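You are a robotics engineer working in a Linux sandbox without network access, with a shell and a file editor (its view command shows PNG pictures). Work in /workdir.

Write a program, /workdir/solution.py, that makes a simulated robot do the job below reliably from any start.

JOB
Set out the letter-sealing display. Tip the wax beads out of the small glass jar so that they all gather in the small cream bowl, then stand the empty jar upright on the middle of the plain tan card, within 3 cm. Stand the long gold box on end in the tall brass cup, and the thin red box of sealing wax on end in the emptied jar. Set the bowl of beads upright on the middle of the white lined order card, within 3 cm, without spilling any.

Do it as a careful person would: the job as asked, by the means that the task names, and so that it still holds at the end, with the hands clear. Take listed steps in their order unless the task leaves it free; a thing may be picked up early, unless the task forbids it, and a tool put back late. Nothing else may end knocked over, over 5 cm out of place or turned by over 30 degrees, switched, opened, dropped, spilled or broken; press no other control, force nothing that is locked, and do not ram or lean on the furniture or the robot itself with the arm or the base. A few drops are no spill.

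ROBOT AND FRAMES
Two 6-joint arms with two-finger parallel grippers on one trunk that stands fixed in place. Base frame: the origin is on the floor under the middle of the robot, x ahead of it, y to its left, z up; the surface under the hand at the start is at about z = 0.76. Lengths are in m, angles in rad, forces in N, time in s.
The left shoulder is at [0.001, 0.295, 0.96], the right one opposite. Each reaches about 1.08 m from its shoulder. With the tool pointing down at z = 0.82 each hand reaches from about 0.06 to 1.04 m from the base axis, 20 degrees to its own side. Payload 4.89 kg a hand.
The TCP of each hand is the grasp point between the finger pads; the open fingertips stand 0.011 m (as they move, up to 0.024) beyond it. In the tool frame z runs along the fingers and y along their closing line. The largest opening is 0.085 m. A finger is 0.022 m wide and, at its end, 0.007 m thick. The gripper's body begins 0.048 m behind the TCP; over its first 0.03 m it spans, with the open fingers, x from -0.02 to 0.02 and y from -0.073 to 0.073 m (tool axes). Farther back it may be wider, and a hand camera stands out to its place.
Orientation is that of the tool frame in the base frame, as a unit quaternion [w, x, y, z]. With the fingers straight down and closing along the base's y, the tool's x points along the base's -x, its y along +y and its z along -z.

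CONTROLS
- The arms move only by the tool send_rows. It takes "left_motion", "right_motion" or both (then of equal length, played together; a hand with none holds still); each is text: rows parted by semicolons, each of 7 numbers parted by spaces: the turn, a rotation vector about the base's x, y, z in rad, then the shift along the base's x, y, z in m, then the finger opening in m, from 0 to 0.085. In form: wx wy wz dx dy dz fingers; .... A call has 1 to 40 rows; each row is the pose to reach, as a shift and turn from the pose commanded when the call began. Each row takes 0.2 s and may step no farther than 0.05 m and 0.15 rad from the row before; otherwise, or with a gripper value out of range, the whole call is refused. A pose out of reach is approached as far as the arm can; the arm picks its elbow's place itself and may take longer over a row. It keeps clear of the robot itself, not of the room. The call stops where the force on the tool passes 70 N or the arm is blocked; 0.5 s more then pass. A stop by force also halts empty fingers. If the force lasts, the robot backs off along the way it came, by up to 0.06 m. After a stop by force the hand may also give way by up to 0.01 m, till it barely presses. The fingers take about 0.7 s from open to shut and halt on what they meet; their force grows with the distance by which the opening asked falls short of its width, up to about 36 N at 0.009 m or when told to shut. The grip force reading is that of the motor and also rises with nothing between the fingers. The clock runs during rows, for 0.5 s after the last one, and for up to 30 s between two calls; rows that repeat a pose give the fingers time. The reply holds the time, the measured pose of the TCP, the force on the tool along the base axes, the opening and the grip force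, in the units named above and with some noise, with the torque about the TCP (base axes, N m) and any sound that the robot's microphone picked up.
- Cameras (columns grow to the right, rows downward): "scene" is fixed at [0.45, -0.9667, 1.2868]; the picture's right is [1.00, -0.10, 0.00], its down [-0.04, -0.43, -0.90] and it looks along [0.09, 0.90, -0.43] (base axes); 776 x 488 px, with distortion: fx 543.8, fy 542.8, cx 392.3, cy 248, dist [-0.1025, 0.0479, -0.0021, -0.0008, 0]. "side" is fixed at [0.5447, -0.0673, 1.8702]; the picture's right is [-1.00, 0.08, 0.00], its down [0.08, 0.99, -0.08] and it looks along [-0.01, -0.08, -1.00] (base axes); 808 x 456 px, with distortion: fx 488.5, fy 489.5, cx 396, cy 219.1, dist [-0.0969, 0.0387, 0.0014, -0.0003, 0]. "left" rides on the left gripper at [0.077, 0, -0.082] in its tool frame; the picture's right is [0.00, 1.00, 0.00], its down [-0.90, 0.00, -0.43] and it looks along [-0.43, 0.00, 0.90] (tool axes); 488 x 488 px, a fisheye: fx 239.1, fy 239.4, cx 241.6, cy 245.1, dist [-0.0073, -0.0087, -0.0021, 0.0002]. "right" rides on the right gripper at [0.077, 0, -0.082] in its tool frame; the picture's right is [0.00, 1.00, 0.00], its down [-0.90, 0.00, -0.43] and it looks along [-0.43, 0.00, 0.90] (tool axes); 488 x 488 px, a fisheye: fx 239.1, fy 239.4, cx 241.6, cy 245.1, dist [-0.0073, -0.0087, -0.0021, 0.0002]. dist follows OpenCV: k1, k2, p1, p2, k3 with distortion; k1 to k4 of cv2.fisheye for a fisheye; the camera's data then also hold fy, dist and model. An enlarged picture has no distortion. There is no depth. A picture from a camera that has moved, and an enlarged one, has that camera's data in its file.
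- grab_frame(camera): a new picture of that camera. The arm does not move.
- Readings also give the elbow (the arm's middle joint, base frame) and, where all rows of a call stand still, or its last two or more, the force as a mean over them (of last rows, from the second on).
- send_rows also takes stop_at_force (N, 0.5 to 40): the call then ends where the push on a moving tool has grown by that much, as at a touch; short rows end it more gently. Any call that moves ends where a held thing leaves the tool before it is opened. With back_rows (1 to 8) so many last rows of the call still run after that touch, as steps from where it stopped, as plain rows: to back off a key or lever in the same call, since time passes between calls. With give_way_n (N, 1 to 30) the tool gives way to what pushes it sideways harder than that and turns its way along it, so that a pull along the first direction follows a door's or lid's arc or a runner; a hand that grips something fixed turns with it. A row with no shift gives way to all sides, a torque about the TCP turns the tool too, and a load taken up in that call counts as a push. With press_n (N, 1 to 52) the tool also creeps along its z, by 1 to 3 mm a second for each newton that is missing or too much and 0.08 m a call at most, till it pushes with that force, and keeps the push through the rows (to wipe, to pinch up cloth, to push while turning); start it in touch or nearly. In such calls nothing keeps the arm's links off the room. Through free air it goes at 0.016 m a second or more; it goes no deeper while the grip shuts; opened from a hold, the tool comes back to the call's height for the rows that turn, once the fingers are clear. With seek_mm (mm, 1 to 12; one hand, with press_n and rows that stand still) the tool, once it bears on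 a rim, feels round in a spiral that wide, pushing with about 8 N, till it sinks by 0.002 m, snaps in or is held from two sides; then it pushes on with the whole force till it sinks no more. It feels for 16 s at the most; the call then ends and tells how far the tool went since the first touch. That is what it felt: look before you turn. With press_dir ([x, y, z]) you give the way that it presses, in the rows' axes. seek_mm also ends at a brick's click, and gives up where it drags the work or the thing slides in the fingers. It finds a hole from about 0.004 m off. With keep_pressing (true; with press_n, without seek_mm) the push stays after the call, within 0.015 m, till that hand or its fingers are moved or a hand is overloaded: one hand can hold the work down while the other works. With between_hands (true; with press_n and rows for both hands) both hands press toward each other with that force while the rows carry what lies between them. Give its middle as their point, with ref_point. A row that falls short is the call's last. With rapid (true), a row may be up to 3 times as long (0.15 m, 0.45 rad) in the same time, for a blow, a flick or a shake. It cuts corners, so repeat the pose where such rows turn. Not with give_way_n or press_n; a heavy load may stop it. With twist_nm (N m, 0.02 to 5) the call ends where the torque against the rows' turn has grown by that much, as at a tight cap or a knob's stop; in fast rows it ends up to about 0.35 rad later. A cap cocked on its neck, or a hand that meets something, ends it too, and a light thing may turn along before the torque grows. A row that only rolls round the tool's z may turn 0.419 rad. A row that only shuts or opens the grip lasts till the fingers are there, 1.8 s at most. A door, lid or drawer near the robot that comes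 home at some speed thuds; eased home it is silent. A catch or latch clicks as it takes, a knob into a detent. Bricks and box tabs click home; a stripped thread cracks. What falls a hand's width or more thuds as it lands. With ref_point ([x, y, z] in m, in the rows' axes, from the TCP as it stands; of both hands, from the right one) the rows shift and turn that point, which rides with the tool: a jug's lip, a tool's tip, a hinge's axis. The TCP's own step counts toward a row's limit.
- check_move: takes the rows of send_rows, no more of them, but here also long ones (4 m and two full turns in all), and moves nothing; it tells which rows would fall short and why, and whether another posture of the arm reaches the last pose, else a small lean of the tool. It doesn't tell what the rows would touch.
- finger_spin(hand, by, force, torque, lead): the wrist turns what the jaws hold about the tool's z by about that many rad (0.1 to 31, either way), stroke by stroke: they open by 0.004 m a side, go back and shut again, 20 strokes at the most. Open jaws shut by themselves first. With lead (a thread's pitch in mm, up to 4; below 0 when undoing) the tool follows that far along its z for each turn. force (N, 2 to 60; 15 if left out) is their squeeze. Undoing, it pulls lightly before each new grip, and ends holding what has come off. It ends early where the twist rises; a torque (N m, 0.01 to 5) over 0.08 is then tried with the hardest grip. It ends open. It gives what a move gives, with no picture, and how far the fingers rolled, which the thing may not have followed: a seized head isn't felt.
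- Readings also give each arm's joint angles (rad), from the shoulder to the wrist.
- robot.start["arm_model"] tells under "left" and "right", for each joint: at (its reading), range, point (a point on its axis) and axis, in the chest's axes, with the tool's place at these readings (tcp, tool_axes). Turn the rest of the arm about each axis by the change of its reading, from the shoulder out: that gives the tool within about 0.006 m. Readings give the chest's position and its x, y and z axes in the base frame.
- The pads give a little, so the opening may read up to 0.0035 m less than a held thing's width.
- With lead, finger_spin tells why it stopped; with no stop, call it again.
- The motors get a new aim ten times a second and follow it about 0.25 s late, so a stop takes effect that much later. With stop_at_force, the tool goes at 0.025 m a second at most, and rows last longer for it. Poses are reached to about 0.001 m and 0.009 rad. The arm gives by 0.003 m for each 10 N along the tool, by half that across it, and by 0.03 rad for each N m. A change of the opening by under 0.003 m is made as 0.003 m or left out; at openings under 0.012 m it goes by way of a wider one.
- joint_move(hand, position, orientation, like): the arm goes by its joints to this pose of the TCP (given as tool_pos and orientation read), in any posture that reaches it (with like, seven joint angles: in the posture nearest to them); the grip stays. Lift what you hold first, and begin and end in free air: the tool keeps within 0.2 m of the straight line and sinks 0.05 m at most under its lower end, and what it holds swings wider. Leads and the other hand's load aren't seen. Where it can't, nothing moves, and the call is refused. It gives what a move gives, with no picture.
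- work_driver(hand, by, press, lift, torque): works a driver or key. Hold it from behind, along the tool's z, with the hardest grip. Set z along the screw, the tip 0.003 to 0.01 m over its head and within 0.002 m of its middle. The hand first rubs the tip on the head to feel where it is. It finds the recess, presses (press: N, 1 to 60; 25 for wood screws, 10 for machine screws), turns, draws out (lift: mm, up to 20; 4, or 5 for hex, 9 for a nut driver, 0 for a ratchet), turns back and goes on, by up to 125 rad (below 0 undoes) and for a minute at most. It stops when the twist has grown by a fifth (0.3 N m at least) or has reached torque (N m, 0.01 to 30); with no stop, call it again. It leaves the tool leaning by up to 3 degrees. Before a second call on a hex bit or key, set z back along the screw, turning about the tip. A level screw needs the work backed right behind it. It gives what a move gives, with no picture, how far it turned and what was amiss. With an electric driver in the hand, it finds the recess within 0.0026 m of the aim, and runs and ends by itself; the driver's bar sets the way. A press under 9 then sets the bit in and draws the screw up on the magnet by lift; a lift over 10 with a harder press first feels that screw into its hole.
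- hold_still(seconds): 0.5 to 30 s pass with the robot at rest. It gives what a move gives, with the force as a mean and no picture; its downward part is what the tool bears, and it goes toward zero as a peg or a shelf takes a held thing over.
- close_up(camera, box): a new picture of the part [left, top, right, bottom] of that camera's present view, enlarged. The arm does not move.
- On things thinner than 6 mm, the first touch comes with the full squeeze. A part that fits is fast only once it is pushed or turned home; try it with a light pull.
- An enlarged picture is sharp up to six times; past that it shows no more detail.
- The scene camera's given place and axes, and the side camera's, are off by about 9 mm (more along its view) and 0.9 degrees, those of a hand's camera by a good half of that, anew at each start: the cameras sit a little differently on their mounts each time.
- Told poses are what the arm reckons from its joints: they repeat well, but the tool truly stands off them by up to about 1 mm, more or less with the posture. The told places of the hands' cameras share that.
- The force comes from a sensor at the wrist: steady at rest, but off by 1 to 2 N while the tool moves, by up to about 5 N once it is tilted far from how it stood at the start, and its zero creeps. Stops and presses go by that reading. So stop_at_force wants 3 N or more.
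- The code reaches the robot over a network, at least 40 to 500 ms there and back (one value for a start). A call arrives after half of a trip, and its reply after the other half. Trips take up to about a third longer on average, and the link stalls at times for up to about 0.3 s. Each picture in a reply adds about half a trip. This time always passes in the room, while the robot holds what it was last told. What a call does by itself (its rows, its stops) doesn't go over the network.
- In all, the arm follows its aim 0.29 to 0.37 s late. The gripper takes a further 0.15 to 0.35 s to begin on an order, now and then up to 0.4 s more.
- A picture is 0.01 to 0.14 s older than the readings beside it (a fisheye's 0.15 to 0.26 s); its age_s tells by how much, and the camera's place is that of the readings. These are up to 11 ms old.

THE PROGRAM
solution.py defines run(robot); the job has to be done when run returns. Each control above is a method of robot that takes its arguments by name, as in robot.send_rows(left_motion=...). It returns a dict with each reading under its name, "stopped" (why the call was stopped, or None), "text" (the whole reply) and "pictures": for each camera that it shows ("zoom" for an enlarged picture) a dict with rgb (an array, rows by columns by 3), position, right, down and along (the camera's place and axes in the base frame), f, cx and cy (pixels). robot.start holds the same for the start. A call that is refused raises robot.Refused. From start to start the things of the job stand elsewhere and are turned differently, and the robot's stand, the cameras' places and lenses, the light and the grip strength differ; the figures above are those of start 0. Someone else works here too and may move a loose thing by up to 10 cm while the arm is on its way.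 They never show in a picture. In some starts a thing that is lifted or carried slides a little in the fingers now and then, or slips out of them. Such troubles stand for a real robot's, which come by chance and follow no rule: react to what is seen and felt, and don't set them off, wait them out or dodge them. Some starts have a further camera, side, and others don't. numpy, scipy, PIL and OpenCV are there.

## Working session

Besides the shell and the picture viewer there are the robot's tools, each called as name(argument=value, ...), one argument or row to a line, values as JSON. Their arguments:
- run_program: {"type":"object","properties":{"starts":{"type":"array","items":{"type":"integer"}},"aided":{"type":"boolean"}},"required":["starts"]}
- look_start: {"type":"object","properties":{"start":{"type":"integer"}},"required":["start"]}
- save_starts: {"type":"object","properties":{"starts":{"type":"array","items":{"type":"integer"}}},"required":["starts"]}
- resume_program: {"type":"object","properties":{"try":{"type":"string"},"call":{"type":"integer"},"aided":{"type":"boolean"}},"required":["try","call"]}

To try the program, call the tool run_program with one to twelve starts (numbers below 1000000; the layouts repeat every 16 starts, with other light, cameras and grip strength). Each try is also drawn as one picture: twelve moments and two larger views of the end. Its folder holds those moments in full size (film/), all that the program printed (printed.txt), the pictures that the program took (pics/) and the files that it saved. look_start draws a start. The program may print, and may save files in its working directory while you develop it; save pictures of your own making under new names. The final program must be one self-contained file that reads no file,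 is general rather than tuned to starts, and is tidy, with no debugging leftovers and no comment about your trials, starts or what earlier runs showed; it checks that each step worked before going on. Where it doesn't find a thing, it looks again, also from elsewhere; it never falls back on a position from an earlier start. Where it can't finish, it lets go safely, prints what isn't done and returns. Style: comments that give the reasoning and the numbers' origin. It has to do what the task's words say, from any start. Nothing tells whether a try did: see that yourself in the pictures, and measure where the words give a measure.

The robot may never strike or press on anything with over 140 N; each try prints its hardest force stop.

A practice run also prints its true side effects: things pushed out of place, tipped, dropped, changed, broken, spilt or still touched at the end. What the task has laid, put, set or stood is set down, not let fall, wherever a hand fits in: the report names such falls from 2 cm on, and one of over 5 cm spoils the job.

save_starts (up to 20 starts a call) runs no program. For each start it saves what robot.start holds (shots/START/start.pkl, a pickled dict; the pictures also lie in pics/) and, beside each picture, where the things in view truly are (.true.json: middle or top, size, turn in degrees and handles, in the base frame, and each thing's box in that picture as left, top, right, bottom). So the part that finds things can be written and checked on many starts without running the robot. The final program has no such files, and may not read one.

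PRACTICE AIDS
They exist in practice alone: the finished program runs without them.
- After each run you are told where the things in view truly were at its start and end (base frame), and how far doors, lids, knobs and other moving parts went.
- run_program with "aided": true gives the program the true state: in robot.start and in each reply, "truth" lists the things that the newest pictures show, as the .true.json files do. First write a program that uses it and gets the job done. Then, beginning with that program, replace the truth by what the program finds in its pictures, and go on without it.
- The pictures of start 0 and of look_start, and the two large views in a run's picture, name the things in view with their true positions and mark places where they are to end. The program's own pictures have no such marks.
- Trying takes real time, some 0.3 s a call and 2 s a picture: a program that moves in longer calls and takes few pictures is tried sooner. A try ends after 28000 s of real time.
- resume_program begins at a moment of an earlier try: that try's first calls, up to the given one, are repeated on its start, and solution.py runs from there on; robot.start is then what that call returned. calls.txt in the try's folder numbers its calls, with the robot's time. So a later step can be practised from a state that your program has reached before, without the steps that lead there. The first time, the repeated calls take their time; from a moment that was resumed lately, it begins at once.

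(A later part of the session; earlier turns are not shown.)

```bash
cd /workdir && cat dev/p1_arm.py dev/p4_plan.py
```

```text
# ---------------------------------------------------------------- one arm

class Arm:
    """Kinematics, motion and camera of one arm. The left arm is the mirror image of the right one."""

    def __init__(self, robot, side):
        self.robot, self.side = robot, side
        self.mirror = np.array([1.0, 1.0 if side == "right" else -1.0, 1.0])
        model = robot.start["arm_model"][side]
        point, axis = np.array(model["point"]), np.array(model["axis"])
        across = lambda v: norm(v - (v @ axis[1]) * axis[1])
        self.base = (point[0] + robot.start["chest position"]) * self.mirror
        self.upper, self.fore = across(point[3] - point[1]), across(point[4] - point[3])
        self.offset = abs((point[5] - point[0]) @ axis[1])
        self.wrist = abs((point[6] - point[5]) @ axis[5])
        self.hand = abs((model["tcp"] - point[5]) @ axis[6])
        self.limits = np.delete(np.array(model["range"]), 2, 0)
        self.reply = robot.start
        self.p, self.R = self.measured()
        self.opening = min(OPEN, self.width)
        eye, axes = camera_pose(robot.start["pictures"][side])
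        self.camera, self.mount = (self.R.T @ (eye - self.p), self.R.T @ axes), np.zeros(6)
        self.pixels = min(robot.start["pictures"][side]["rgb"].shape[:2])
        self.grip = self.load = None  # how the fingers hold what, the latter as a Thing in the tool frame
        self.trail = []  # the poses passed since the last one in free air

    def read(self, name):
        return np.array(self.reply[f"{self.side}_{name}"])

    @property
    def width(self):
        return float(self.read("width"))

    @property
    def pose(self):
        return self.p, self.R

    def holding(self):
        """Empty fingers go on to the opening asked: 10 mm under the load's width, or shut."""
        return self.load is not None and self.width > max(self.grip.width - 0.005, 0.002)

    def measured(self):
        return self.read("tool_pos"), Rotation.from_quat(np.roll(self.read("orientation"), -1)).as_matrix()

    def solve(self, p, R):
        """Joint angles (elbow up, wrist as at the start) and the links as balls; None out of reach."""
        x, z = R[:, 0] * self.mirror, R[:, 2] * self.mirror
        w = p * self.mirror - self.hand * z - self.base
        out = np.hypot(w[0], w[1])
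        if out < self.offset + 0.02:
            return None
        pan = np.arctan2(w[1], w[0]) - np.arcsin(self.offset / out)
        u, n = level(pan), level(pan + np.pi / 2)
        e = cross(z, n)
        e /= norm(e) + 1e-12
        v = w - self.wrist * e
        bend = ((v @ u) ** 2 + v[2] ** 2 - self.upper ** 2 - self.fore ** 2) / (2 * self.upper * self.fore)
        if abs(bend) > 1:
            return None
        elbow = np.arccos(bend)
        lift = np.arctan2(v @ u, v[2]) - np.arctan2(self.fore * np.sin(elbow), self.upper + self.fore * bend)
        q = np.array([pan, lift, elbow, lift + elbow - np.arctan2(-e[2], e @ u),
                      np.arccos(min(max(z @ n, -1), 1)), np.arctan2(x @ cross(e, z), -x @ e)])
        joints = np.array([UP, self.offset * n, self.upper * (np.sin(lift) * u + np.cos(lift) * UP), v, w])
        return q, np.column_stack([(LINKS[:, :5] @ joints + self.base) * self.mirror, LINKS[:, 5]])

    def axes_at(self, q):
        """The tool's axes at these joint angles."""
        u, n = level(q[0]), level(q[0] + np.pi / 2)
        pitch = q[1] + q[2] - q[3]
        e = np.cos(pitch) * u - np.sin(pitch) * UP
        z = np.sin(q[4]) * cross(n, e) + np.cos(q[4]) * n
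        x = (np.sin(q[5]) * cross(e, z) - np.cos(q[5]) * e) * self.mirror
        z = z * self.mirror
        return np.column_stack([x, cross(z, x), z])

    def slack(self, q):
        """Least angle left before a joint's limit, a stretched elbow or a flat wrist, over rows of angles."""
        return min(np.min(q - self.limits[:, 0]), np.min(self.limits[:, 1] - q), np.min(q[:, 2]) - 0.2,
                   np.pi / 2 - np.max(abs(q[:, 4] - np.pi / 2)) - 0.25)

    def play(self, poses, **options):
        """Send poses as rows; returns why the robot stopped, or None."""
        for first in range(0, len(poses), 40):
            part = poses[first:first + 40]
            rows = [[*turn_of(R @ self.R.T), *(p - self.p), self.opening] for p, R in part]
            text = ";".join(" ".join(f"{v:.5f}" for v in row) for row in rows)
            try:
                self.reply = self.robot.send_rows(**{self.side + "_motion": text}, **options)
            except self.robot.Refused as refusal:
                return str(refusal)
            p, R = self.measured()
            off = [norm(p - q) / 0.006 + norm(turn_of(R @ S.T)) / 0.04 for q, S in part]
            self.trail.append(self.pose)
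            if self.reply["stopped"] or off[-1] > 1.5:
                self.trail += part[:int(np.argmin(off))]
                self.p, self.R = p, R
                return self.reply["stopped"] or "it fell short"
            self.trail += part[:-1]
            self.p, self.R = part[-1]
        return None

    def follow(self, path, speed=0.2, spin=0.6, **options):
        """Follow a fine list of poses at up to `speed` m/s and `spin` rad/s, easing in and out."""
        path = [self.pose] + list(path)
        legs = [max(norm(b[0] - a[0]) / speed, norm(turn_of(b[1] @ a[1].T)) / spin, 1e-6)
                for a, b in zip(path, path[1:])]
        clock = np.concatenate([[0], np.cumsum(legs)])
        count = int(np.ceil(clock[-1] / 0.2)) + (2 if clock[-1] > 0.3 else 0)
        index = np.arange(count)
        pace = np.minimum(np.minimum(index + 1, count - index), 3).astype(float)
        poses = []
        for t in np.cumsum(pace) / pace.sum() * clock[-1]:
            k = min(np.searchsorted(clock, t) - 1, len(legs) - 1)
            (p0, R0), (p1, R1), s = path[k], path[k + 1], (t - clock[k]) / legs[k]
            poses.append((p0 + s * (p1 - p0), turn(s * turn_of(R1 @ R0.T)) @ R0))
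        return self.play(poses, **options)

    def go(self, path, **options):
        """Follow a path on which nothing should be met."""
        stopped = self.follow(path, **options)
        if stopped:
            raise Trouble(f"the {self.side} arm stopped: {stopped}")

    def back_out(self):
        """Return to free air the way the hand came."""
        way_back, self.trail = self.trail[::-1], []
        if way_back:
            self.follow(way_back, speed=0.05, spin=0.3)
        self.trail = []

    def fingers(self, opening):
        self.opening = float(np.clip(opening, 0, OPEN))
        self.play([self.pose] * 2)
        return self.width

    def look(self):
        """A picture at rest: the arm lags by 0.4 s and a fisheye picture by up to 0.3 s more."""
        self.reply = self.robot.hold_still(seconds=0.5)
        picture = self.robot.grab_frame(camera=self.side)["pictures"][self.side]
        return View(picture, self.camera, self.mount, min(self.width, OPEN))

    def close_up(self, pixels):
        """An enlarged picture of the part of the last view that holds these pixels."""
        box = np.concatenate([pixels.min(0) - 4, pixels.max(0) + 4]).clip(0, self.pixels)
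        picture = self.robot.close_up(camera=self.side, box=[int(edge) for edge in box])["pictures"]["zoom"]
        return View(picture, self.camera, self.mount, min(self.width, OPEN))


# The links as balls. A row weighs five vectors (up, the shoulder's side offset, the elbow, and the two
# wrist joints) and ends with a radius: the stand and upper arm (7 rows), the forearm (4), the wrist (3).
LINKS = np.array([(-0.1, 0, 0, 0, 0, 0.075), (0, 0, 0, 0, 0, 0.075)]
                 + [(0, 1, s, 0, 0, 0.068) for s in np.linspace(0, 1, 5)]
                 + [(0, -s, 1 - s, s, 0, 0.05) for s in (0, 0.25, 0.5, 0.75)]
                 + [(0, -1, 0, 1, 0, 0.062), (0, 0, 0, 1, 0, 0.062), (0, 0, 0, 0, 1, 0.062)])


# ---------------------------------------------------------------- keeping clear

def gaps(balls, others):
    """For each ball, the gap to the nearest of the others."""
    apart = norm(balls[..., :, None, :3] - others[..., None, :, :3], axis=-1)
    return (apart - others[..., None, :, 3]).min(-1) - balls[..., 3]


def parked(arm):
    """Where an arm waits while the other one works: high up, out at its own side."""
    return np.array([0.36, -0.52, 1.15]) * arm.mirror, leaning(0, 0, False)


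class Space:
    """What one arm has to keep clear of: the table and what is on it, the wall and the robot itself."""

    def __init__(self, arm, other, relief, things, wall):
        self.arm, self.relief, self.things, self.wall = arm, relief, things, wall
        self.other = np.vstack([other.solve(*parked(other))[1], placed(hand_balls(OPEN)[-9:], *parked(other))])

    def room(self, points):
        """How far points are from the things in the room."""
        x, z = points[..., 0], points[..., 2] - TABLE
        # The plate that carries the arms reaches to x = 0.17 and stands 0.04 m above the table.
        # Tall things along the wall rise out of the relief; until there is one, stay above its reach.
        found = [outside(x - 0.17, z - 0.04), outside(self.wall - x, 0.24 - z),
                 self.relief.gap(points) if self.relief else z - 0.18]
        return np.min(found + [thing.gap(points) for thing in self.things], axis=0)

    def risk(self, poses, balls, smooth=False):
        """Near 0 for poses with room to spare, about 1 where it gets tight, infinite where it can't be done."""
        solved = []
        for pose in poses:
            solved.append(self.arm.solve(*pose))
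            if solved[-1] is None:
                return np.inf
        q, links = (np.array(part) for part in zip(*solved))
        slack = self.arm.slack(q)
        # A jump of a joint means that it would have to pass through its limit.
        if slack < 0 or np.max(abs(np.diff(q, axis=0)), initial=0) > (0.7 if smooth else 2.5):
            return np.inf
        moving = np.concatenate([[placed(balls, *pose) for pose in poses], links[:, 7:]], axis=1)
        radius = moving[0, :, 3]
        gap = np.minimum(self.room(moving[..., :3]), moving[..., 2] - TABLE + 0.002) - radius
        large = radius > 0.01
        hand = large & (np.arange(len(radius)) < len(balls))
        gap[:, large] = np.minimum(gap[:, large], gaps(moving[:, large], self.other) - 0.02)
        own = min(gaps(moving[:, hand], links[:, :11]).min(), gaps(links[:, -3:], links[:, :6]).min())
        #DBG
        self.last = (slack, gap.min(0), own)
        #END
        if gap.min() < -0.002 or own < 0.008:
            return np.inf
        # Large parts are known less well and want more room: clear plastic hardly shows in the relief.
        return (np.exp(-gap[:, ~large].min() / 0.004) * 2 + np.exp(-gap[:, large].min() / 0.008) * 3
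                + np.exp(-gap[:, large].min() / 0.03) + np.exp(-own / 0.015) + 2 * np.exp(-slack / 0.1))

    def detour(self, pose, other):
        """A small cost for how far the joints have to turn between two poses."""
        ends = [self.arm.solve(*end) for end in (pose, other or pose)]
        return 0.1 * norm(ends[0][0] - ends[1][0]) if all(ends) else 0.0

    def route(self, goal):
        """The least roundabout of several arcs to a pose that has room all along.

        An upright load is only turned about the plumb line. Otherwise the wrist turns joint by joint,
        which keeps it inside its limits.
        """
        (p0, R0), (p1, R1), arm = self.arm.pose, goal, self.arm
        load = arm.load.balls(0.025, 0.002) if arm.load else NO_BALLS
        balls = np.vstack([hand_balls(arm.opening), load])
        upright = bool(arm.load and arm.load.kind.round)
        if arm.solve(p0, R0) is None or arm.solve(p1, R1) is None:
            raise Trouble(f"the {arm.side} arm doesn't reach that far")
        q0, q1 = arm.solve(p0, R0)[0], arm.solve(p1, R1)[0]
        shares = np.linspace(0, 1, int(8 + norm(p1 - p0) / 0.025 + abs(q1 - q0).max() / 0.25))[1:]
        if upright:
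            change = R1 @ R0.T
            yaw = np.arctan2(change[1, 0], change[0, 0])
            rest = turn_of(turn(-yaw * UP) @ change)
            turns = [[turn(s * angle * UP) @ turn(s * rest) @ R0 for s in shares]
                     for angle in (yaw, yaw - np.copysign(2 * np.pi, yaw))]
        else:
            turns = [[arm.axes_at(q0 + s * (q1 - q0)) for s in shares]]
        aside = level(np.arctan2(*(p1 - p0)[1::-1]) + np.pi / 2)
        # A vessel is carried low, so it rather goes round a thing than over it.
        arcs = sorted(((8 if upright else 1) * lift + abs(side) + 0.5 * k, lift, side, k)
                      for lift in (0, 0.02, 0.04, 0.07, 0.11, 0.16) for k in range(len(turns))
                      for side in (0, -0.05, 0.05, -0.1, 0.1, -0.16, 0.16, -0.23, 0.23))
        ends = self.risk([goal], balls) + min(self.risk([arm.pose], balls), 3)
        best, least = None, np.inf
        for detour, lift, side, k in arcs:
            if detour + ends / 2 > least:
                break
            path = [(p0 + s * (p1 - p0) + side * np.sin(np.pi * s) * aside + lift * min(1, 4 * s, 4 - 4 * s) * UP, R)
                    for s, R in zip(shares, turns[k])]
            cost = detour + max(self.risk(path, balls, smooth=True), ends / 2)
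            if arm.load and cost < least:
                # A load may sag in the fingers, so it had better have nothing close under it either.
                under = np.array([placed(load, p - 0.025 * UP, R)[:, :3] for p, R in path])
                cost += 1.5 * np.mean(np.exp(-self.room(under).min(1).clip(0) / 0.01))
            if cost < least:
                best, least = path, cost
        if best is None:
            raise Trouble(f"the {arm.side} arm has no free way")
        return best


# ---------------------------------------------------------------- ways to hold, pour and set down

HEADINGS = rad(np.arange(0, 360, 12))
FLOOR = 0.004  # thickness of the jar's and the cup's bottom


class Grip:
    """A way to hold a kind of thing, given by the tool's pose in the thing's own frame."""

    def __init__(self, kind, spot, axes, width, opening, way_in, cost=0.0):
        self.load = Thing(kind, np.zeros(3)).in_hand(np.array(spot), axes)
        self.width, self.opening, self.cost = width, opening, cost
        self.release = opening if kind.round else width + 0.007
        self.way_in = np.array(way_in) @ axes  # stops on the way, in the tool frame

    def poses(self, thing):
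        p, R = thing.tool_pose(self.load)
        return [(p + R @ stop, R) for stop in self.way_in]

    def way_out(self, p, R):
        """The way from a load that was let go: back as the hand came, but straight up off a box in a vessel."""
        if self.load.kind.round:
            return [(p + R @ stop, R) for stop in self.way_in[::-1]]
        return [(p + rise * UP, R) for rise in (0, 0.05, 0.11)]


def grips(kind):
    if kind is JAR:
        # From the side, so that the jar can be tipped right over in front of the hand. The TCP stays
        # 5 mm short of the axis and 33 mm under the rim, which leaves the palm 8 mm of room.
        return [Grip(kind, (-0.005, 0, -0.033), leaning(0, rad(lean), True), 0.064, OPEN,
                     [(-0.05, 0, 0.09), (-0.025, 0, 0.05), (0, 0, 0)], cost) for lean, cost in ((60, 0), (52, 0.3))]
    if kind is BOWL:
        # The bowl is wider than the jaws: pinch its wall, which leans out by 13 degrees near the rim.
        slope = turn(rad(13) * level(np.pi / 2))
        return [Grip(kind, (0.0555, 0, 0.0095), slope @ leaning(side, 0, False), 0.005, 0.022,
                     [(0.01, 0, 0.09), (0.006, 0, 0.027), (0, 0, 0)]) for side in (np.pi / 2, -np.pi / 2)]
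    # A box is taken near one end, so that the fingers stay above the vessel's rim. The fingers lean
    # toward the other end; a quarter turn later they point forward and down, which reaches farthest.
    length, width = kind.size
    found = []
    for inset, lean, spare, bite in product((0.002, 0.008, 0.014, 0.024), rad([22, 29, 36, 43]), (0.007, 0.014),
                                            {min(bite, kind.height - 0.002) for bite in (0.018, 0.023, 0.028)}):
        # bite is how far the pads' lowest corners reach down the box's sides.
        over = tip_reach(width) * np.cos(lean) + 0.011 * np.sin(lean) - bite
        cost = 30 * (0.014 - spare) + 60 * (0.028 - bite) + 0.7 * np.exp(-inset / 0.008)
        found.append(Grip(kind, (inset - length / 2, 0, over), leaning(0, lean, True), width, width + spare,
                          [(0, 0, 0.1), (0, 0, 0.045), (0, 0, 0)], cost))
    return found


def spins(thing):
    """The same thing, turned in all the ways that make no difference to it."""
    if thing.kind.round:
        return [Thing(thing.kind, thing.top, turn(heading * UP)) for heading in HEADINGS]
    return [thing.moved(0, angle * UP) for angle in (0, np.pi)]


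# The pouring lip's way: tilt in degrees, distance short of the bowl's middle, height over its rim.
# The jar's flank passes 5 mm over the near rim, so the beads fall as little as they can.
POUR = np.array([(0, 0.075, 0.06), (25, 0.042, 0.05), (45, 0.024, 0.04), (60, 0.016, 0.029), (75, 0.014, 0.0165),
                 (90, 0.012, 0.006), (105, 0.012, 0.005), (125, 0.012, 0.006)])


def pouring(load, bowl, heading, tilts):
    """Tool poses that tip the jar over the bowl, away from the hand."""
    poses = []
    for tilt in tilts:
        short, over = (np.interp(tilt, POUR[:, 0], POUR[:, k]) for k in (1, 2))
        axes = turn(heading * UP) @ turn(rad(tilt) * level(np.pi / 2))
        lip = bowl.top - short * level(heading) + over * UP
        poses.append(Thing(JAR, lip - 0.032 * axes[:, 0], axes).tool_pose(load))
    return poses


def standing(load, target, heading):
    """The tool pose at which its load stands on a card, or on end in a vessel."""
    kind = load.kind
    if kind.round:
        return Thing(kind, target.top + kind.height * UP, turn(heading * UP)).tool_pose(load)
    axes = turn(heading * UP) @ turn(np.pi / 2 * level(np.pi / 2))
    # The cup has room to stand the box 8 mm toward its far side, which lets the fingers in deeper.
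    middle = target.top + (FLOOR - target.kind.height + kind.size[0] / 2) * UP
    aside = kind.height / 2 - (0.008 if target.kind is CUP else 0)
    return Thing(kind, middle + aside * axes[:, 2], axes).tool_pose(load)


def sinking(load, target, heading, width):
    """The lowest pose at which the hand stays 2 mm off a vessel's rim, and how far the load then hangs."""
    p, R = standing(load, target, heading)
    if load.kind.round:
        return p, R, 0.0
    hand, rim = placed(hand_balls(width + 0.007), p, R), target.world(target.kind.outline)
    flat = norm(hand[:, None, :2] - rim[:, :2], axis=-1).min(1)
    over = np.sqrt(np.maximum((hand[:, 3] + 0.002) ** 2 - flat ** 2, 0))
    hang = max(0.0, np.max(np.where(over > 0, target.top[2] + over - hand[:, 2], 0)))
    return p + hang * UP, R, hang
```

```bash
cd /workdir && cat dev/p5_job.py | head -330
```

```text
# ---------------------------------------------------------------- the job

KINDS = {"jar": [JAR], "bowl": [BOWL], "cup": [CUP], "tan card": [TAN_CARD], "order card": [ORDER_CARD],
         "gold box": GOLD_BOX, "red box": RED_BOX}
# What goes where, in the order asked; the jar is emptied on its way.
STEPS = {"jar": "tan card", "gold box": "cup", "red box": "jar", "bowl": "order card"}

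# Where the right hand's camera looks over the table from (the left one's is mirrored): its place, the
# hand's heading and lean in degrees, and whether the camera is on top. The turns between the views
# are what shows how the camera sits.
SURVEY = [((0.36, -0.25, 1.14), 0, 0, False), ((0.42, -0.04, 1.12), 20, 0, False),
          ((0.60, -0.20, 1.12), 0, 8, False), ((0.60, -0.06, 1.12), -70, 20, True),
          ((0.84, -0.08, 1.10), -10, 32, True), ((0.86, -0.22, 1.10), 45, 32, True),
          ((0.76, -0.14, 1.12), 70, 25, True), ((0.68, -0.34, 1.12), 90, 25, True),
          ((0.50, -0.36, 1.12), 110, 25, True)]


def cheapest(options):
    return min(options, key=lambda option: option[0])


class Job:
    def __init__(self, robot):
        self.arms = [Arm(robot, side) for side in ("right", "left")]
        self.relief = None
        self.things = {}  # by name, where each thing stands or last stood
        self.lost = set()  # those that have to be looked for before going on
        self.boxed = set()  # the boxes that stand in their vessels
        self.held = None  # the name of what is in a hand
        self.panel = None  # how wide the face of a held box shows
        self.mishaps = 0  # since it was taken
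        self.poured = False

    def contents(self, vessel):
        return [box for box in self.boxed if STEPS[box] == vessel]

    def place(self, name, thing):
        for box in self.contents(name):
            self.things[box] = self.things[box].moved(thing.top - self.things[name].top)
        self.things[name] = thing

    # ---- moving about

    def other(self, arm):
        return self.arms[arm is self.arms[0]]

    def space(self, arm, *without):
        without = (*without, self.held, *self.contents(self.held))
        things = [thing for name, thing in self.things.items() if name not in without and thing.kind.height > 0.005]
        wall = max([0.97] + [thing.top[0] for thing in self.things.values()]) + 0.035
        return Space(arm, self.other(arm), self.relief, things, wall)

    def park(self, arm):
        if norm(arm.p - parked(arm)[0]) > 0.01:
            arm.go(self.space(arm).route(parked(arm)))
            arm.trail = []

    def travel(self, arm, goal):
        """Take an empty hand through free air; the other arm makes way first."""
        self.park(self.other(arm))
        arm.go(self.space(arm).route(goal))
        arm.trail = []

    # ---- looking

    def survey(self):
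        """Look the table over with both hands, to find the things and what stands in the way."""
        views = []
        for arm in self.arms:
            own = []
            for place, heading, lean, camera_up in SURVEY:
                R = leaning(rad(heading) * arm.mirror[1], rad(lean), camera_up)
                self.travel(arm, (np.array(place) * arm.mirror - R @ arm.camera[0], R))
                own.append(arm.look())
            arm.mount = calibrate(own)
            views += own
        self.take_in(views)

    def take_in(self, views):
        for name, kinds in KINDS.items():
            score, self.things[name] = find(kinds, views)
            if score < CERTAIN:
                self.lost.add(name)
            #DBG
            note("found", name, self.things[name], score=score)
            #END
        self.relief = Relief(views, [thing for name, thing in self.things.items() if name not in self.lost])

    def watch(self, place, earlier=()):
        """Look down on a place with the hand that gets there best, from elsewhere than in earlier views."""
        options = []
        for arm in self.arms:
            space, balls = self.space(arm), hand_balls(OPEN)
            for heading, lean, back, rise in product(HEADINGS[::2], rad([0, 15, 30]), (0, 0.07, 0.14), (0, 0.05, 0.1)):
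                R = leaning(heading, lean, True)
                eye = np.array([*place[:2], TABLE + 0.26 + rise]) - back * level(heading)
                pose = eye - R @ arm.camera[0], R
                cost = 5 * back + 3 * rise + norm(pose[0] - arm.p) + space.detour(pose, arm.pose)
                cost += sum(2 * np.exp(-norm(eye - view.eye) / 0.05) for view in earlier)
                options.append((cost + space.risk([pose], balls), arm, pose))
        _, arm, pose = cheapest(options)
        self.travel(arm, pose)
        return arm.look()

    def seek(self, name):
        """Look for a thing over the place where it was last, then round that place, then all over the table."""
        last, views, before = self.things[name].top, [], None
        around = [last, last] + [last + 0.12 * level(heading) for heading in rad([180, 270, 90, 0])]
        for place in around + list(product((0.35, 0.6, 0.85), (-0.3, 0, 0.3))):
            views.append(self.watch(place, views))
            score, thing = find(KINDS[name], views, last if len(views) <= len(around) else None, 0.2)
            #DBG
            note("seek", name, thing, views[-1], score=score)
            #END
            # A fair match will do once a further view bears it out, unless something else is known to stand there.
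            fair = score > SURE and before is not None and track(before, views[-1]) and thing.apart(before) < 0.005
            if score > CERTAIN or (fair and (thing.kind.round or self.relief.gap(thing.top) > 0)):
                self.place(name, thing)
                self.relief.leave_out([thing])
                self.lost.remove(name)
                return
            before = thing
        raise Trouble(f"the {name} isn't to be seen")

    def spot(self, view, name):
        """Look for a thing where it was, else near there; returns how far it has moved, None if it isn't seen."""
        last = self.things[name]
        thing, score = track(last, view), 1.0
        if thing is None:
            score, thing = find(KINDS[name], [view], last.top)
        #DBG
        note("spot", name, thing, view, last, score=score)
        #END
        if score < (SURE if last.kind.round else CERTAIN):
            return None
        moved = thing.apart(last) if thing.kind is last.kind else np.inf
        if moved > 0.01:
            self.relief.leave_out([thing])
        # Seen from the side a place is only good to about 4 mm, less than from above.
        sight = view.eye - thing.top
        if moved > 0.005 or sight[2] > 0.75 * norm(sight):
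            self.place(name, thing)
        return moved

    def check_load(self, arm):
        """Measure how the load lies in the fingers now; returns the view, with the load masked out."""
        view = arm.look()
        if not arm.holding():
            raise Trouble(f"the {self.held} slipped out of the fingers")
        tool = view.tool_at, view.tool_axes
        load = arm.load.carried(*tool)
        if load.kind is JAR:
            load = settled(load, view)
        elif not load.kind.round:
            box, (length, width) = arm.grip.load.carried(*tool), load.kind.size
            corners = np.array(list(product((-0.15 * length, length / 2 + 0.025), (-0.8 * width, 0.8 * width), [0])))
            near = arm.close_up(view.pixel(box.world(corners)))
            found = stripe(box, near, self.panel or 0.85 * width)
            if found:
                # At the first look the box still lies on the table, so the face shows at its true size.
                self.panel = self.panel or found[1].mean()
                load = from_stripe(box, near, *found, self.panel)
            #DBG
            note("zoom", None, load, near, box, score=stripe.last[2] if found else -1, panel=self.panel)
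            #END
        #DBG
        note("held", None, load, view, arm.load.carried(*tool))
        #END
        arm.load = load.in_hand(*tool)
        view.mask(arm.load)
        return view

    # ---- choosing

    def best_pour(self, space, load, near=None):
        """(cost, heading) of the best way to pour."""
        balls = np.vstack([hand_balls(0.064), load.balls(0.03, 0.002)])
        ways = [(heading, pouring(load, self.things["bowl"], heading, POUR[:, 0])) for heading in HEADINGS]
        return cheapest((space.risk(poses, balls) + space.detour(poses[0], near), heading) for heading, poses in ways)

    def best_stand(self, space, grip, load, target, near=None):
        """(cost, heading) of the best way to stand a load on or in its target, and to get away again."""
        balls = hand_balls(grip.opening)
        options = []
        for heading in HEADINGS:
            p, R = standing(load, target, heading)
            hang = options[0][2] if options else sinking(load, target, heading, grip.width)[2]
            poses = grip.way_out(p + hang * UP, R)
            options.append((space.risk(poses, balls) + space.detour(poses[0], near) + (hang / 0.008) ** 2, heading, hang))
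        return cheapest(options)[:2]

    def best_grasp(self, name, later):
        """(cost, arm, grip, the thing turned to suit) of the best way to take a thing.

        later(arm, grip) gives the cost of what is to follow, and the pose at which that begins.
        """
        thing, options = self.things[name], []
        for arm in self.arms:
            space = self.space(arm, name)
            for grip in grips(thing.kind):
                balls = hand_balls(grip.opening)
                ways = [(grip.cost + space.risk(grip.poses(spun), balls), spun) for spun in spins(thing)]
                options.append((cheapest(ways)[0], arm, grip, space, ways))
        best = (np.inf, None, None, None)
        for least, arm, grip, space, ways in sorted(options, key=lambda option: option[0]):
            if least < best[0]:
                rest, pose = later(arm, grip)
                best = cheapest([best] + [(cost + rest + space.detour(grip.poses(spun)[-1], pose), arm, grip, spun)
                                          for cost, spun in ways])
        return best

    def to_stand(self, name, target):
        def later(arm, grip):
            cost, heading = self.best_stand(self.space(arm, name, target), grip, grip.load, self.things[target])
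            return cost, standing(grip.load, self.things[target], heading)
        return later

    def to_pour(self, arm, grip):
        cost, heading = self.best_pour(self.space(arm, "jar", "bowl"), grip.load)
        cost += self.to_stand("jar", "tan card")(arm, grip)[0]
        return cost, pouring(grip.load, self.things["bowl"], heading, [0])[0]

    def best_shift(self, arm, grip, box, neighbour):
        """(cost, shift) of the best short, straight way for a box to leave its neighbour room for a finger."""
        space = self.space(arm, box.kind.name)
        body, hand = box.balls(0.01, 0)[:, :3], hand_balls(grip.opening)
        options = [(np.inf, np.zeros(3))]
        for heading, far in product(HEADINGS, (0.012, 0.018, 0.025, 0.035, 0.05)):
            shift = far * level(heading)
            apart = neighbour.beside(body + shift).min()
            if apart > 0.021 and min(space.room(body + s * shift).min() for s in (0.5, 1)) > -0.002:
                cost = min(space.risk(grip.poses(spun.moved(shift)), hand) for spun in spins(box))
                tight = np.exp(-space.room(body + shift).min() / 0.004) + 2 * np.exp((0.021 - apart) / 0.005)
                options.append((cost + tight + 5 * far, shift))
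        return cheapest(options)

    # ---- handling

    def take(self, name, later):
        """Grasp a thing. It may be moved meanwhile, so look again at each stop on the way in."""
        cost, arm, grip, thing = self.best_grasp(name, later)
        #DBG
        note("grasp", name, cost, arm, grip, thing)
        #END
        if cost == np.inf:
            self.lost.add(name)
            raise Trouble(f"there is no room to take the {name}")
        self.travel(arm, grip.poses(thing)[0])
        arm.fingers(grip.opening)
        for stop, pace in ((1, dict(speed=0.06)), (2, dict(speed=0.02, stop_at_force=4))):
            moved = self.spot(arm.look(), name)
            if moved is None or moved > 0.008:
                self.lost.add(name)
                raise Trouble(f"the {name} isn't where it was")
            thing = cheapest((norm(turn_of(spun.axes @ thing.axes.T)), spun) for spun in spins(self.things[name]))[1]
            arm.go([grip.poses(thing)[stop]], **pace)
        width = arm.fingers(0)
        #DBG
        note("width", width, arm.read("grip_force"))
        #END
        if abs(width - grip.width) > 0.0035:
            arm.fingers(grip.opening)
            self.lost.add(name)
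            raise Trouble(f"the fingers closed to {1000 * width:.0f} mm on the {name}")
        arm.opening = max(0.0, width - 0.01)
        arm.grip, arm.load, arm.trail = grip, grip.load, []
        self.things[name], self.held, self.panel, self.mishaps = thing, name, None, 0
        self.check_load(arm)
        return arm

    def lift(self, arm):
        """A vessel only has to clear the ink pad; a box has to come out from between its neighbours."""
        p, R = arm.pose
        rises = [0.022 * UP] if arm.load.kind.round else [0.055 * UP, 0.09 * UP - 0.03 * R[:, 2]]
        arm.go([(p + rise, R) for rise in rises], speed=0.05)
        arm.trail = []

    def carry(self, arm, target, choose, hover):
        """Bring the load to its target in legs of some 12 cm, with a look at both after each.

        choose(space) gives the cost and heading of the best way to end; hover(heading) is where that begins.
        Returns that heading, and whether the target was seen from there.
        """
        heading = None
        for _ in range(12):
            load = arm.load
            moved = self.spot(self.check_load(arm), target)
            if heading is None or max(moved or 0, 2 * arm.load.apart(load)) > 0.01:
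                cost, heading = choose(self.space(arm, target))
                #DBG
                note("aim", target, cost, np.degrees(heading))
                #END
                if cost == np.inf:
                    raise Trouble(f"there is no room at the {target}")
            p, R = hover(heading)
            if norm(p - arm.p) < 0.008 and norm(turn_of(R @ arm.R.T)) < 0.1:
                arm.go([(p, R)], speed=0.03, spin=0.2)
                return heading, moved is not None
            path = self.space(arm).route((p, R))
            legs = np.ceil(sum(norm(b[0] - a[0]) for a, b in zip(path, path[1:])) / 0.12 + 0.01)
            arm.go(path[:int(np.ceil(len(path) / legs))], speed=0.1, spin=0.45)
            arm.trail = []
        raise Trouble(f"the {self.held} didn't get to the {target}")

    def lower(self, arm, p, R, beyond):
        """Sink to a pose and up to `beyond` past it, till the load is felt to touch; returns the height left."""
        if not arm.follow([(p + 0.006 * UP, R)], speed=0.02, stop_at_force=4):
            arm.follow([(p - beyond * UP, R)], speed=0.005, stop_at_force=3)
        #DBG
        note("down", arm.p[2] - p[2], arm.read("wrist_force"), arm.read("wrist_torque"))
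        note("low", None, arm.load.carried(*arm.pose), arm.look())
        #END
        if not arm.holding():
            raise Trouble(f"the {self.held} slipped out of the fingers")
        return arm.p[2] - p[2]

    def let_go(self, arm):
        grip = arm.grip
        self.place(self.held, arm.load.carried(*arm.pose))
        self.held = arm.grip = arm.load = None
        arm.fingers(grip.release)
        arm.follow(grip.way_out(*arm.pose)[1:], speed=0.04)
        arm.trail = []

    def put_back(self, arm):
        """Set the load down where it was taken from; with no way there, straight down."""
        name, origin = self.held, self.things[self.held]
        self.check_load(arm)
```

```bash
cd /workdir && cat dev/p5_job.py | tail -n +331; cat dev/dbg.py; cat build.py
```

```text
        p, R = origin.tool_pose(arm.load)
        try:
            arm.go(self.space(arm).route((p + (0.022 if origin.kind.round else 0.09) * UP, R)), speed=0.1, spin=0.45)
        except Trouble:
            p, R = arm.p - (arm.load.carried(*arm.pose).balls(0.02, 0)[:, 2].min() - TABLE) * UP, arm.R
        self.lower(arm, p, R, 0.006)
        self.let_go(arm)
        self.lost.add(name)

    def make_room(self, name, other):
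        """Move the other box a little aside where it lies too near for an open finger (14 mm and 4 mm of play)."""
        neighbour = self.things[name]
        if other in self.boxed or neighbour.beside(self.things[other].balls(0.01, 0)[:, :3]).min() > 0.019:
            return
        arm = self.take(other, lambda arm, grip: (0.0, None))
        cost, shift = self.best_shift(arm, arm.grip, self.things[other], neighbour)
        #DBG
        note("shift", cost, shift)
        #END
        p, R = arm.pose
        arm.go([(p + 0.004 * UP, R)], speed=0.02)
        arm.follow([(p + shift + 0.004 * UP, R)], speed=0.02, stop_at_force=4)
        arm.follow([(arm.p - 0.008 * UP, R)], speed=0.005, stop_at_force=3)
        self.let_go(arm)
        if self.spot(arm.look(), other) is None:
            self.lost.add(other)
            raise Trouble(f"the {other} isn't where it was put")

    def pour(self, arm):
        way = lambda heading, first, last: pouring(arm.load, self.things["bowl"], heading, np.linspace(first, last, 13))
        heading, _ = self.carry(arm, "bowl", lambda space: self.best_pour(space, arm.load, arm.pose),
                                lambda heading: way(heading, 0, 0)[0])
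        # At 45 degrees nothing runs out yet, and the camera looks straight down on the bowl.
        arm.go(way(heading, 0, 45), speed=0.06, spin=0.3)
        moved = self.spot(self.check_load(arm), "bowl")
        if moved is None or moved > 0.01:
            raise Trouble("the bowl isn't under the jar")
        arm.go(way(heading, 45, 125), speed=0.03, spin=0.1)
        arm.play([arm.pose] * 5)
        arm.go(way(heading, 125, 0), speed=0.08, spin=0.45)
        arm.trail = []
        self.poured = True

    def put(self, arm, name, target):
        """Stand the load on or in its target, let go and draw back."""
        grip, is_box = arm.grip, name in ENDS

        def choose(space):
            return self.best_stand(space, grip, arm.load, self.things[target], arm.pose)

        def hover(heading):
            p, R = standing(arm.load, self.things[target], heading)
            return p + (self.things[target].kind.height + 0.015 if is_box else 0.022) * UP, R

        heading, seen = self.carry(arm, target, choose, hover)
        # The load may hide a card, which is checked afterwards; but no box goes down on a guess.
        if is_box and not seen:
            raise Trouble(f"the {target} isn't under the {name}")
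        p, R, hang = sinking(arm.load, self.things[target], heading, grip.width)
        #DBG
        note("hang", hang)
        #END
        # Fingers that meet the rim a little early leave the box a short way to settle; a rim under the box does not.
        if self.lower(arm, p, R, 0.0 if hang > 0.002 else 0.004 if is_box else 0.012) + hang > 0.018:
            raise Trouble(f"the {name} didn't go down far enough")
        self.let_go(arm)
        if is_box:
            self.boxed.add(name)

    def verify(self, name, target):
        """See from above that a step has come out right."""
        view = self.watch(self.things[target].top)
        vessel = target if name in ENDS else name
        if self.spot(view, vessel) is None:
            self.lost.add(vessel)
        elif name in ENDS:
            score, end = find([ENDS[name]], [view], self.things[vessel].top, 0.03)
            #DBG
            note("end", name, None, view, score=score)
            #END
            if score < 0.4:
                self.boxed.remove(name)
                self.lost.add(name)
        else:
            #DBG
            note("beads", name, beads(self.things[name], view))
            #END
            if name == "jar" and not self.contents(name) and beads(self.things[name], view) > 0.008:
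                self.poured = False
            view.mask(self.things[name].in_hand(view.tool_at, view.tool_axes))
            if self.spot(view, target) is None:
                self.lost.add(target)

    # ---- the whole

    def undone(self):
        """The steps that are still to do; a vessel counts as placed within 2 of the 3 cm allowed."""
        def done(name, target):
            if name in ENDS:
                return name in self.boxed
            return (self.poured and name != self.held and not self.lost & {name, target}
                    and norm(self.things[name].top[:2] - self.things[target].top[:2]) < 0.02)
        return [(name, target) for name, target in STEPS.items() if not done(name, target)]

    def advance(self):
        """Do what comes next, from whatever state things are in; returns whether the job is seen to be done."""
        arm = next((arm for arm in self.arms if arm.load), None)
        if self.relief is None:
            self.survey()
        elif arm and (self.lost or self.held != self.undone()[0][0]):
            self.put_back(arm)
        elif self.lost:
            self.seek(min(self.lost))
        elif self.undone():
            name, target = self.undone()[0]
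            if arm is None:
                if name == "gold box":
                    self.make_room(name, "red box")
                arm = self.take(name, self.to_stand(name, target) if self.poured else self.to_pour)
                self.lift(arm)
            if not self.poured:
                self.pour(arm)
            self.put(arm, name, target)
            self.verify(name, target)
        else:
            # Someone may have moved a thing since it was set out.
            for name in ("gold box", "red box", "jar"):
                self.verify(name, STEPS[name])
            return not self.undone() and not self.lost
        return False

    def recover(self):
        """After a mishap, get the hands back into free air and note what has to be looked for."""
        for arm in self.arms:
            if arm.load:
                #DBG
                note("mishap", self.held, arm.load.carried(*arm.pose), arm.look())
                note("width", arm.width, arm.read("grip_force"), arm.p)
                #END
                name = self.held
                arm.fingers(arm.opening)
                self.mishaps += 1
                if not arm.holding():
                    self.let_go(arm)
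                    fell = self.things[name]
                    self.place(name, Thing(fell.kind, [*fell.top[:2], TABLE + fell.kind.height]))
                    self.lost.add(name)
                elif self.mishaps > 1:
                    self.lost.add(STEPS[name] if self.poured else "bowl")
            arm.back_out()

    def attempt(self, action, *arguments):
        try:
            return action(*arguments)
        except Trouble as trouble:
            print("Mishap:", trouble)
            #DBG
            note("TROUBLE", trouble)
            #END
            self.recover()
            return False


def run(robot):
    job = Job(robot)
    # A job without mishaps takes 6 rounds; each mishap takes 2 to 4 more.
    done = any(job.attempt(job.advance) for _ in range(30))
    for arm in job.arms:
        if arm.load:
            job.attempt(job.put_back, arm)
        job.attempt(job.park, arm)
    if not done:
        left = ([] if job.poured else ["beads to bowl"]) + [f"{name} to {target}" for name, target in job.undone()]
        print("Not done:", ", ".join(left + [f"finding the {name}" for name in sorted(job.lost)]) or "the last check")


# DEV ONLY
import pickle, time
np.set_printoptions(precision=4, suppress=True, linewidth=170)
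TRUE = {'jar':'wax bead jar','bowl':'small bowl','cup':'brass cup','tan card':'kraft card','order card':'order card','gold box':'gold sticker box','red box':'sealing wax box'}
KNAME = {'glass jar':'jar','cream bowl':'bowl','brass cup':'cup'}
LOG, TRUTH, STATE = [], {}, {'n': 0, 't': 0}
def middle(t):
    return t.top - t.axes[:, 2] * (t.kind.height - 0.004 if t.kind is CUP else t.kind.height / 2)
def off(t):
    T = TRUTH.get(TRUE[KNAME.get(t.kind.name, t.kind.name)])
    if not T: return ''
    return ' err[%.1f %.1f %.1f] tilt %s' % (*(1000 * (middle(t) - T.get('centre', T.get('top')))), T.get('tilt'))
def ser(t):
    if t is None: return None
    return (t.kind.name, t.kind.size, t.kind.height, t.top, t.axes, 0)
def say(*a):
    open('log.txt', 'a').write('#%d t%.0f ' % (STATE['n'], STATE['t']) + ' '.join(str(x) for x in a) + '\n')
def note(what, *a, score=None, **kw):
    if what in ('found', 'spot', 'held', 'low', 'seek', 'mishap', 'zoom', 'end'):
        name, t = a[:2]
        extra = '' if score is None else ' s%.2f' % score
        if what == 'held':
            extra += '/%.0f d%.1f turn %.1f' % (np.degrees(np.arccos(t.axes[2, 2].clip(-1, 1))), 1000 * norm(middle(t) - middle(a[3])), np.degrees(norm(turn_of(t.axes @ a[3].axes.T))))
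        if what == 'zoom': say('zoom', extra, 'panel %.2f' % (1000 * (kw['panel'] or 0)))
        else: say(what, name or t.kind.name, ('NONE' if t is None else '%s' % middle(t) + off(t)) + extra)
        if len(a) > 2:
            v = a[2]
            LOG.append(dict(what=what, name=name, n=STATE['n'], thing=ser(t), prior=ser(a[3]) if len(a) > 3 else None, truth=dict(TRUTH), score=score, **kw,
                            view={k: (x.astype(np.uint8) if k in ('rgb', 'free') else x) for k, x in v.__dict__.items()}))
    elif what == 'grasp':
        name, cost, arm, grip, thing = a
        if arm is None: return say('grasp', name, 'INF')
        p, R = grip.poses(thing)[-1]
        say('grasp', name, 'cost %.2f' % cost, arm.side, 'head %.0f lean %.0f open %.3f' % (np.degrees(np.arctan2(thing.axes[1, 0], thing.axes[0, 0])), np.degrees(np.arccos(-R[2, 2])), grip.opening), p)
    else:
        say(what, *[('%.4f' % x if isinstance(x, float) else x) for x in a])
class Spy:
    def __init__(self, robot): self.r = robot; self.start = robot.start; self.Refused = robot.Refused
    def __getattr__(self, k):
        def call(**kw):
            out = getattr(self.r, k)(**kw)
            STATE['n'] += 1; STATE['t'] = out.get('time', STATE['t'])
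            for t in out.get('truth', []): TRUTH[t['name']] = t
            if out.get('stopped'): say('STOP', k, out['stopped'][:75])
            for line in out.get('text', '').splitlines():
                if 'sound' in line.lower() or 'heard' in line.lower(): say('SOUND', line)
            return out
        return call
_run = run
def run(robot):
    try: _run(Spy(robot))
    finally:
        say('end'); pickle.dump(LOG, open('log.pkl', 'wb'))
import re,sys
s=''.join(open(f'dev/{f}.py').read() for f in ['p0_head','p2_view','p3_find','p1_arm','p4_plan','p5_job'])
if 'final' in sys.argv: s=re.sub(r' *#DBG\n.*?#END\n','',s,flags=re.S)
else: s+=open('dev/dbg.py').read()
open('solution.py','w').write(s); compile(s,'solution.py','exec'); print(s.count('\n'),'lines')
```

```bash
cd /workdir && python build.py
```

```text
1573 lines
```

run_program(
  starts=[0,6,8,13],
  aided=true,
)

```text
start 0: the program ran to its end; ended at 517 s after 320 calls; force stops 0; side effects: none; picture: runs/013_start0/film.png
truly, at the start (base frame, m): wax bead jar middle [0.408, -0.303, 0.802], turned 60.0 degrees; small bowl middle [0.336, -0.167, 0.784], turned 78.0 degrees; kraft card middle [0.55, 0.03, 0.76], turned -93.0 degrees; gold sticker box middle [0.867, 0.083, 0.775], turned -92.0 degrees; brass cup top [1.024, -0.077, 0.764], turned -90.0 degrees; sealing wax box middle [0.887, -0.027, 0.783], turned 8.0 degrees; bead jar top [0.408, -0.303, 0.764], turned 60.0 degrees; order card middle [0.75, -0.205, 0.76], turned -88.0 degrees; sticker pack middle [0.546, 0.245, 0.817], turned -90.0 degrees; sticker pack middle [0.574, 0.25, 0.819], turned -90.0 degrees; sticker pack middle [0.588, 0.255, 0.821], turned -90.0 degrees; sticker pack middle [0.632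, 0.232, 0.825], turned -90.0 degrees; ink pad middle [0.59, -0.23, 0.768], turned -90.0 degrees; sticker pack middle [0.616, 0.248, 0.817], turned -90.0 degrees; sticker pack middle [0.602, 0.263, 0.817], turned -90.0 degrees; backing card middle [0.59, -0.36, 0.761], turned -92.0 degrees
truly, at the end (base frame, m): wax bead jar middle [0.55, 0.028, 0.803], turned 0.0 degrees; small bowl middle [0.749, -0.206, 0.785], turned 19.0 degrees; kraft card middle [0.55, 0.03, 0.76], turned -93.0 degrees; gold sticker box middle [1.031, -0.077, 0.814], turned 90.0 degrees; brass cup top [1.024, -0.077, 0.764], turned -90.0 degrees; sealing wax box middle [0.55, 0.029, 0.819], turned 30.0 degrees; bead jar top [0.55, 0.028, 0.765], turned 0.0 degrees; order card middle [0.75, -0.205, 0.76], turned -88.0 degrees; wrapping cloth middle [0.389, -0.581, 0.76], its own corners [[0.233, -0.422, 0.761], [0.231, -0.725, 0.761], [0.535, -0.733, 0.761], [0.537, -0.431, 0.761]], 100% lying open
truly, parts that move: stamp frame slides from 0 (shut) to 14 (open) mm: -0 at the start, -0 to -0 on the way, -0 at the end; postal scale tare button slides from 0 (shut) to 2 (open) mm: -0 at the start, -0 to -0 on the way, -0 at the end; top pink notebook cover turns from 0 (shut) to 180 (open) degrees: -0 at the start, -0 to -0 on the way, -0 at the end; light switch turns from -4 (shut) to 4 (open) degrees: -4.5 at the start, -4.5 to -4.5 on the way, -4.5 at the end
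Mishap: the gold box didn't get to the cup

start 6: the program ran to its end; ended at 442 s after 264 calls; force stops 0; side effects: none; picture: runs/013_start6/film.png
truly, at the start (base frame, m): wax bead jar middle [0.382, -0.141, 0.802], turned -137.0 degrees; small bowl middle [0.321, 0.156, 0.784], turned 63.0 degrees; kraft card middle [0.5, 0.18, 0.76], turned -93.0 degrees; gold sticker box middle [0.816, 0.125, 0.775], turned -169.0 degrees; brass cup top [0.974, 0.073, 0.764], turned -90.0 degrees; sealing wax box middle [0.812, 0.272, 0.783], turned -90.0 degrees; bead jar top [0.382, -0.141, 0.764], turned -137.0 degrees; order card middle [0.7, -0.055, 0.76], turned -88.0 degrees; sticker pack middle [0.582, 0.382, 0.825], turned -90.0 degrees; sticker pack middle [0.496, 0.395, 0.817], turned -90.0 degrees; sticker pack middle [0.524, 0.4, 0.819], turned -90.0 degrees; sticker pack middle [0.538, 0.405, 0.821], turned -90.0 degrees; sticker pack middle [0.566, 0.398, 0.817], turned -90.0 degrees; sticker pack middle [0.609, 0.384, 0.822], turned -90.0 degrees; sticker pack middle [0.595, 0.395, 0.819], turned -90.0 degrees; sticker pack middle [0.552, 0.413, 0.817], turned -90.0 degrees
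truly, at the end (base frame, m): wax bead jar middle [0.499, 0.187, 0.803], turned 120.0 degrees; small bowl middle [0.699, -0.055, 0.785], turned 31.0 degrees; kraft card middle [0.5, 0.18, 0.76], turned -93.0 degrees; gold sticker box middle [0.981, 0.076, 0.814], turned -80.0 degrees; brass cup top [0.972, 0.073, 0.764], turned -91.0 degrees; sealing wax box middle [0.497, 0.187, 0.819], turned -174.0 degrees; bead jar top [0.499, 0.187, 0.765], turned 120.0 degrees; order card middle [0.7, -0.055, 0.76], turned -88.0 degrees; sticker pack middle [0.496, 0.395, 0.817], turned -90.0 degrees; sticker pack middle [0.524, 0.4, 0.819], turned -90.0 degrees; sticker pack middle [0.538, 0.405, 0.821], turned -90.0 degrees; wrapping cloth middle [0.339, -0.431, 0.76], its own corners [[0.183, -0.272, 0.761], [0.181, -0.575, 0.761], [0.485, -0.583, 0.761], [0.487, -0.281, 0.761]], 100% lying open; sticker pack middle [0.552, 0.413, 0.817], turned -90.0 degrees; postal scale tare button middle [0.529, -0.505, 0.779], slid to -0.0 (shut 0.0, open 0.002); sticker pack middle [0.566, 0.398, 0.817], turned -90.0 degrees; sticker pack middle [0.582, 0.382, 0.825], turned -90.0 degrees
truly, parts that move: postal scale tare button slides from 0 (shut) to 2 (open) mm: -0 at the start, -0 to -0 on the way, -0 at the end; stamp frame slides from 0 (shut) to 14 (open) mm: -0 at the start, -0 to -0 on the way, -0 at the end; second small drawer slides from 0 (shut) to 50 (open) mm: 0 at the start, 0 to 0 on the way, 0 at the end
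Mishap: the right arm stopped: stopped in row 8 (right hand): the held thing left the tool; the commanded pose is now the measured one

start 8: the program ran to its end; ended at 452 s after 283 calls; force stops 0; side effects: none; picture: runs/013_start8/film.png
truly, at the start (base frame, m): wax bead jar middle [0.342, -0.199, 0.802], turned 172.0 degrees; small bowl middle [0.321, 0.051, 0.784], turned 69.0 degrees; kraft card middle [0.5, 0.08, 0.76], turned -93.0 degrees; gold sticker box middle [0.817, 0.133, 0.775], turned -92.0 degrees; brass cup top [0.974, -0.027, 0.764], turned -90.0 degrees; sealing wax box middle [0.812, 0.172, 0.783], turned -90.0 degrees; bead jar top [0.342, -0.199, 0.764], turned 172.0 degrees; order card middle [0.7, -0.155, 0.76], turned -88.0 degrees; sticker pack middle [0.582, 0.282, 0.825], turned -90.0 degrees; sticker pack middle [0.609, 0.284, 0.822], turned -90.0 degrees; sticker pack middle [0.595, 0.295, 0.819], turned -90.0 degrees; sticker pack middle [0.566, 0.298, 0.817], turned -90.0 degrees; sticker pack middle [0.538, 0.305, 0.821], turned -90.0 degrees; sticker pack middle [0.524, 0.3, 0.819], turned -90.0 degrees; sticker pack middle [0.552, 0.313, 0.817], turned -90.0 degrees; sticker pack middle [0.496, 0.295, 0.817], turned -90.0 degrees
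truly, at the end (base frame, m): wax bead jar middle [0.497, 0.083, 0.803], turned -104.0 degrees; small bowl middle [0.7, -0.155, 0.785], turned 22.0 degrees; kraft card middle [0.5, 0.08, 0.76], turned -93.0 degrees; gold sticker box middle [0.982, -0.025, 0.814], turned 90.0 degrees; brass cup top [0.972, -0.026, 0.764], turned -90.0 degrees; sealing wax box middle [0.496, 0.084, 0.819], turned 162.0 degrees; bead jar top [0.497, 0.083, 0.765], turned -104.0 degrees; order card middle [0.7, -0.155, 0.76], turned -88.0 degrees; wrapping cloth middle [0.339, -0.531, 0.76], its own corners [[0.183, -0.372, 0.761], [0.181, -0.675, 0.761], [0.485, -0.683, 0.761], [0.487, -0.381, 0.761]], 100% lying open; postal scale tare button middle [0.529, -0.605, 0.779], slid to -0.0 (shut 0.0, open 0.002); sticker pack middle [0.496, 0.295, 0.817], turned -90.0 degrees; sticker pack middle [0.524, 0.3, 0.819], turned -90.0 degrees; sticker pack middle [0.538, 0.305, 0.821], turned -90.0 degrees; sticker pack middle [0.552, 0.313, 0.817], turned -90.0 degrees
truly, parts that move: stamp frame slides from 0 (shut) to 14 (open) mm: -0 at the start, -0 to -0 on the way, -0 at the end; postal scale tare button slides from 0 (shut) to 2 (open) mm: -0 at the start, -0 to -0 on the way, -0 at the end; light switch turns from -4 (shut) to 4 (open) degrees: -4.5 at the start, -4.5 to -4.5 on the way, -4.5 at the end

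start 13: the program ran to its end; ended at 501 s after 282 calls; force stops 0; side effects: none; picture: runs/013_start13/film.png
truly, at the start (base frame, m): wax bead jar middle [0.266, -0.093, 0.802], turned 160.0 degrees; small bowl middle [0.38, -0.084, 0.784], turned -2.0 degrees; kraft card middle [0.5, 0.08, 0.76], turned -93.0 degrees; gold sticker box middle [0.817, 0.133, 0.775], turned -92.0 degrees; brass cup top [0.974, -0.027, 0.764], turned -90.0 degrees; sealing wax box middle [0.812, 0.172, 0.783], turned -90.0 degrees; bead jar top [0.266, -0.093, 0.764], turned 160.0 degrees; order card middle [0.7, -0.155, 0.76], turned -88.0 degrees; sticker pack middle [0.582, 0.282, 0.825], turned -90.0 degrees; sticker pack middle [0.524, 0.3, 0.819], turned -90.0 degrees; sticker pack middle [0.538, 0.305, 0.821], turned -90.0 degrees; sticker pack middle [0.496, 0.295, 0.817], turned -90.0 degrees; sticker pack middle [0.566, 0.298, 0.817], turned -90.0 degrees; sticker pack middle [0.552, 0.313, 0.817], turned -90.0 degrees; sticker pack middle [0.609, 0.284, 0.822], turned -90.0 degrees; sticker pack middle [0.595, 0.295, 0.819], turned -90.0 degrees
truly, at the end (base frame, m): wax bead jar middle [0.5, 0.08, 0.803], turned -57.0 degrees; small bowl middle [0.7, -0.155, 0.785], turned -26.0 degrees; kraft card middle [0.5, 0.08, 0.76], turned -93.0 degrees; gold sticker box middle [0.981, -0.025, 0.814], turned 91.0 degrees; brass cup top [0.972, -0.026, 0.764], turned -90.0 degrees; sealing wax box middle [0.501, 0.079, 0.819], turned -162.0 degrees; bead jar top [0.5, 0.08, 0.765], turned -57.0 degrees; order card middle [0.7, -0.155, 0.76], turned -88.0 degrees; wrapping cloth middle [0.339, -0.531, 0.76], its own corners [[0.183, -0.372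, 0.761], [0.181, -0.675, 0.761], [0.485, -0.683, 0.761], [0.487, -0.381, 0.761]], 100% lying open; postal scale tare button middle [0.529, -0.605, 0.779], slid to -0.0 (shut 0.0, open 0.002); sticker pack middle [0.496, 0.295, 0.817], turned -90.0 degrees; sticker pack middle [0.524, 0.3, 0.819], turned -90.0 degrees; sticker pack middle [0.538, 0.305, 0.821], turned -90.0 degrees; sticker pack middle [0.552, 0.313, 0.817], turned -90.0 degrees
truly, parts that move: stamp frame slides from 0 (shut) to 14 (open) mm: -0 at the start, -0 to -0 on the way, -0 at the end; postal scale tare button slides from 0 (shut) to 2 (open) mm: -0 at the start, -0 to -0 on the way, -0 at the end; light switch turns from -4 (shut) to 4 (open) degrees: -4.5 at the start, -4.5 to -4.5 on the way, -4.5 at the end
```

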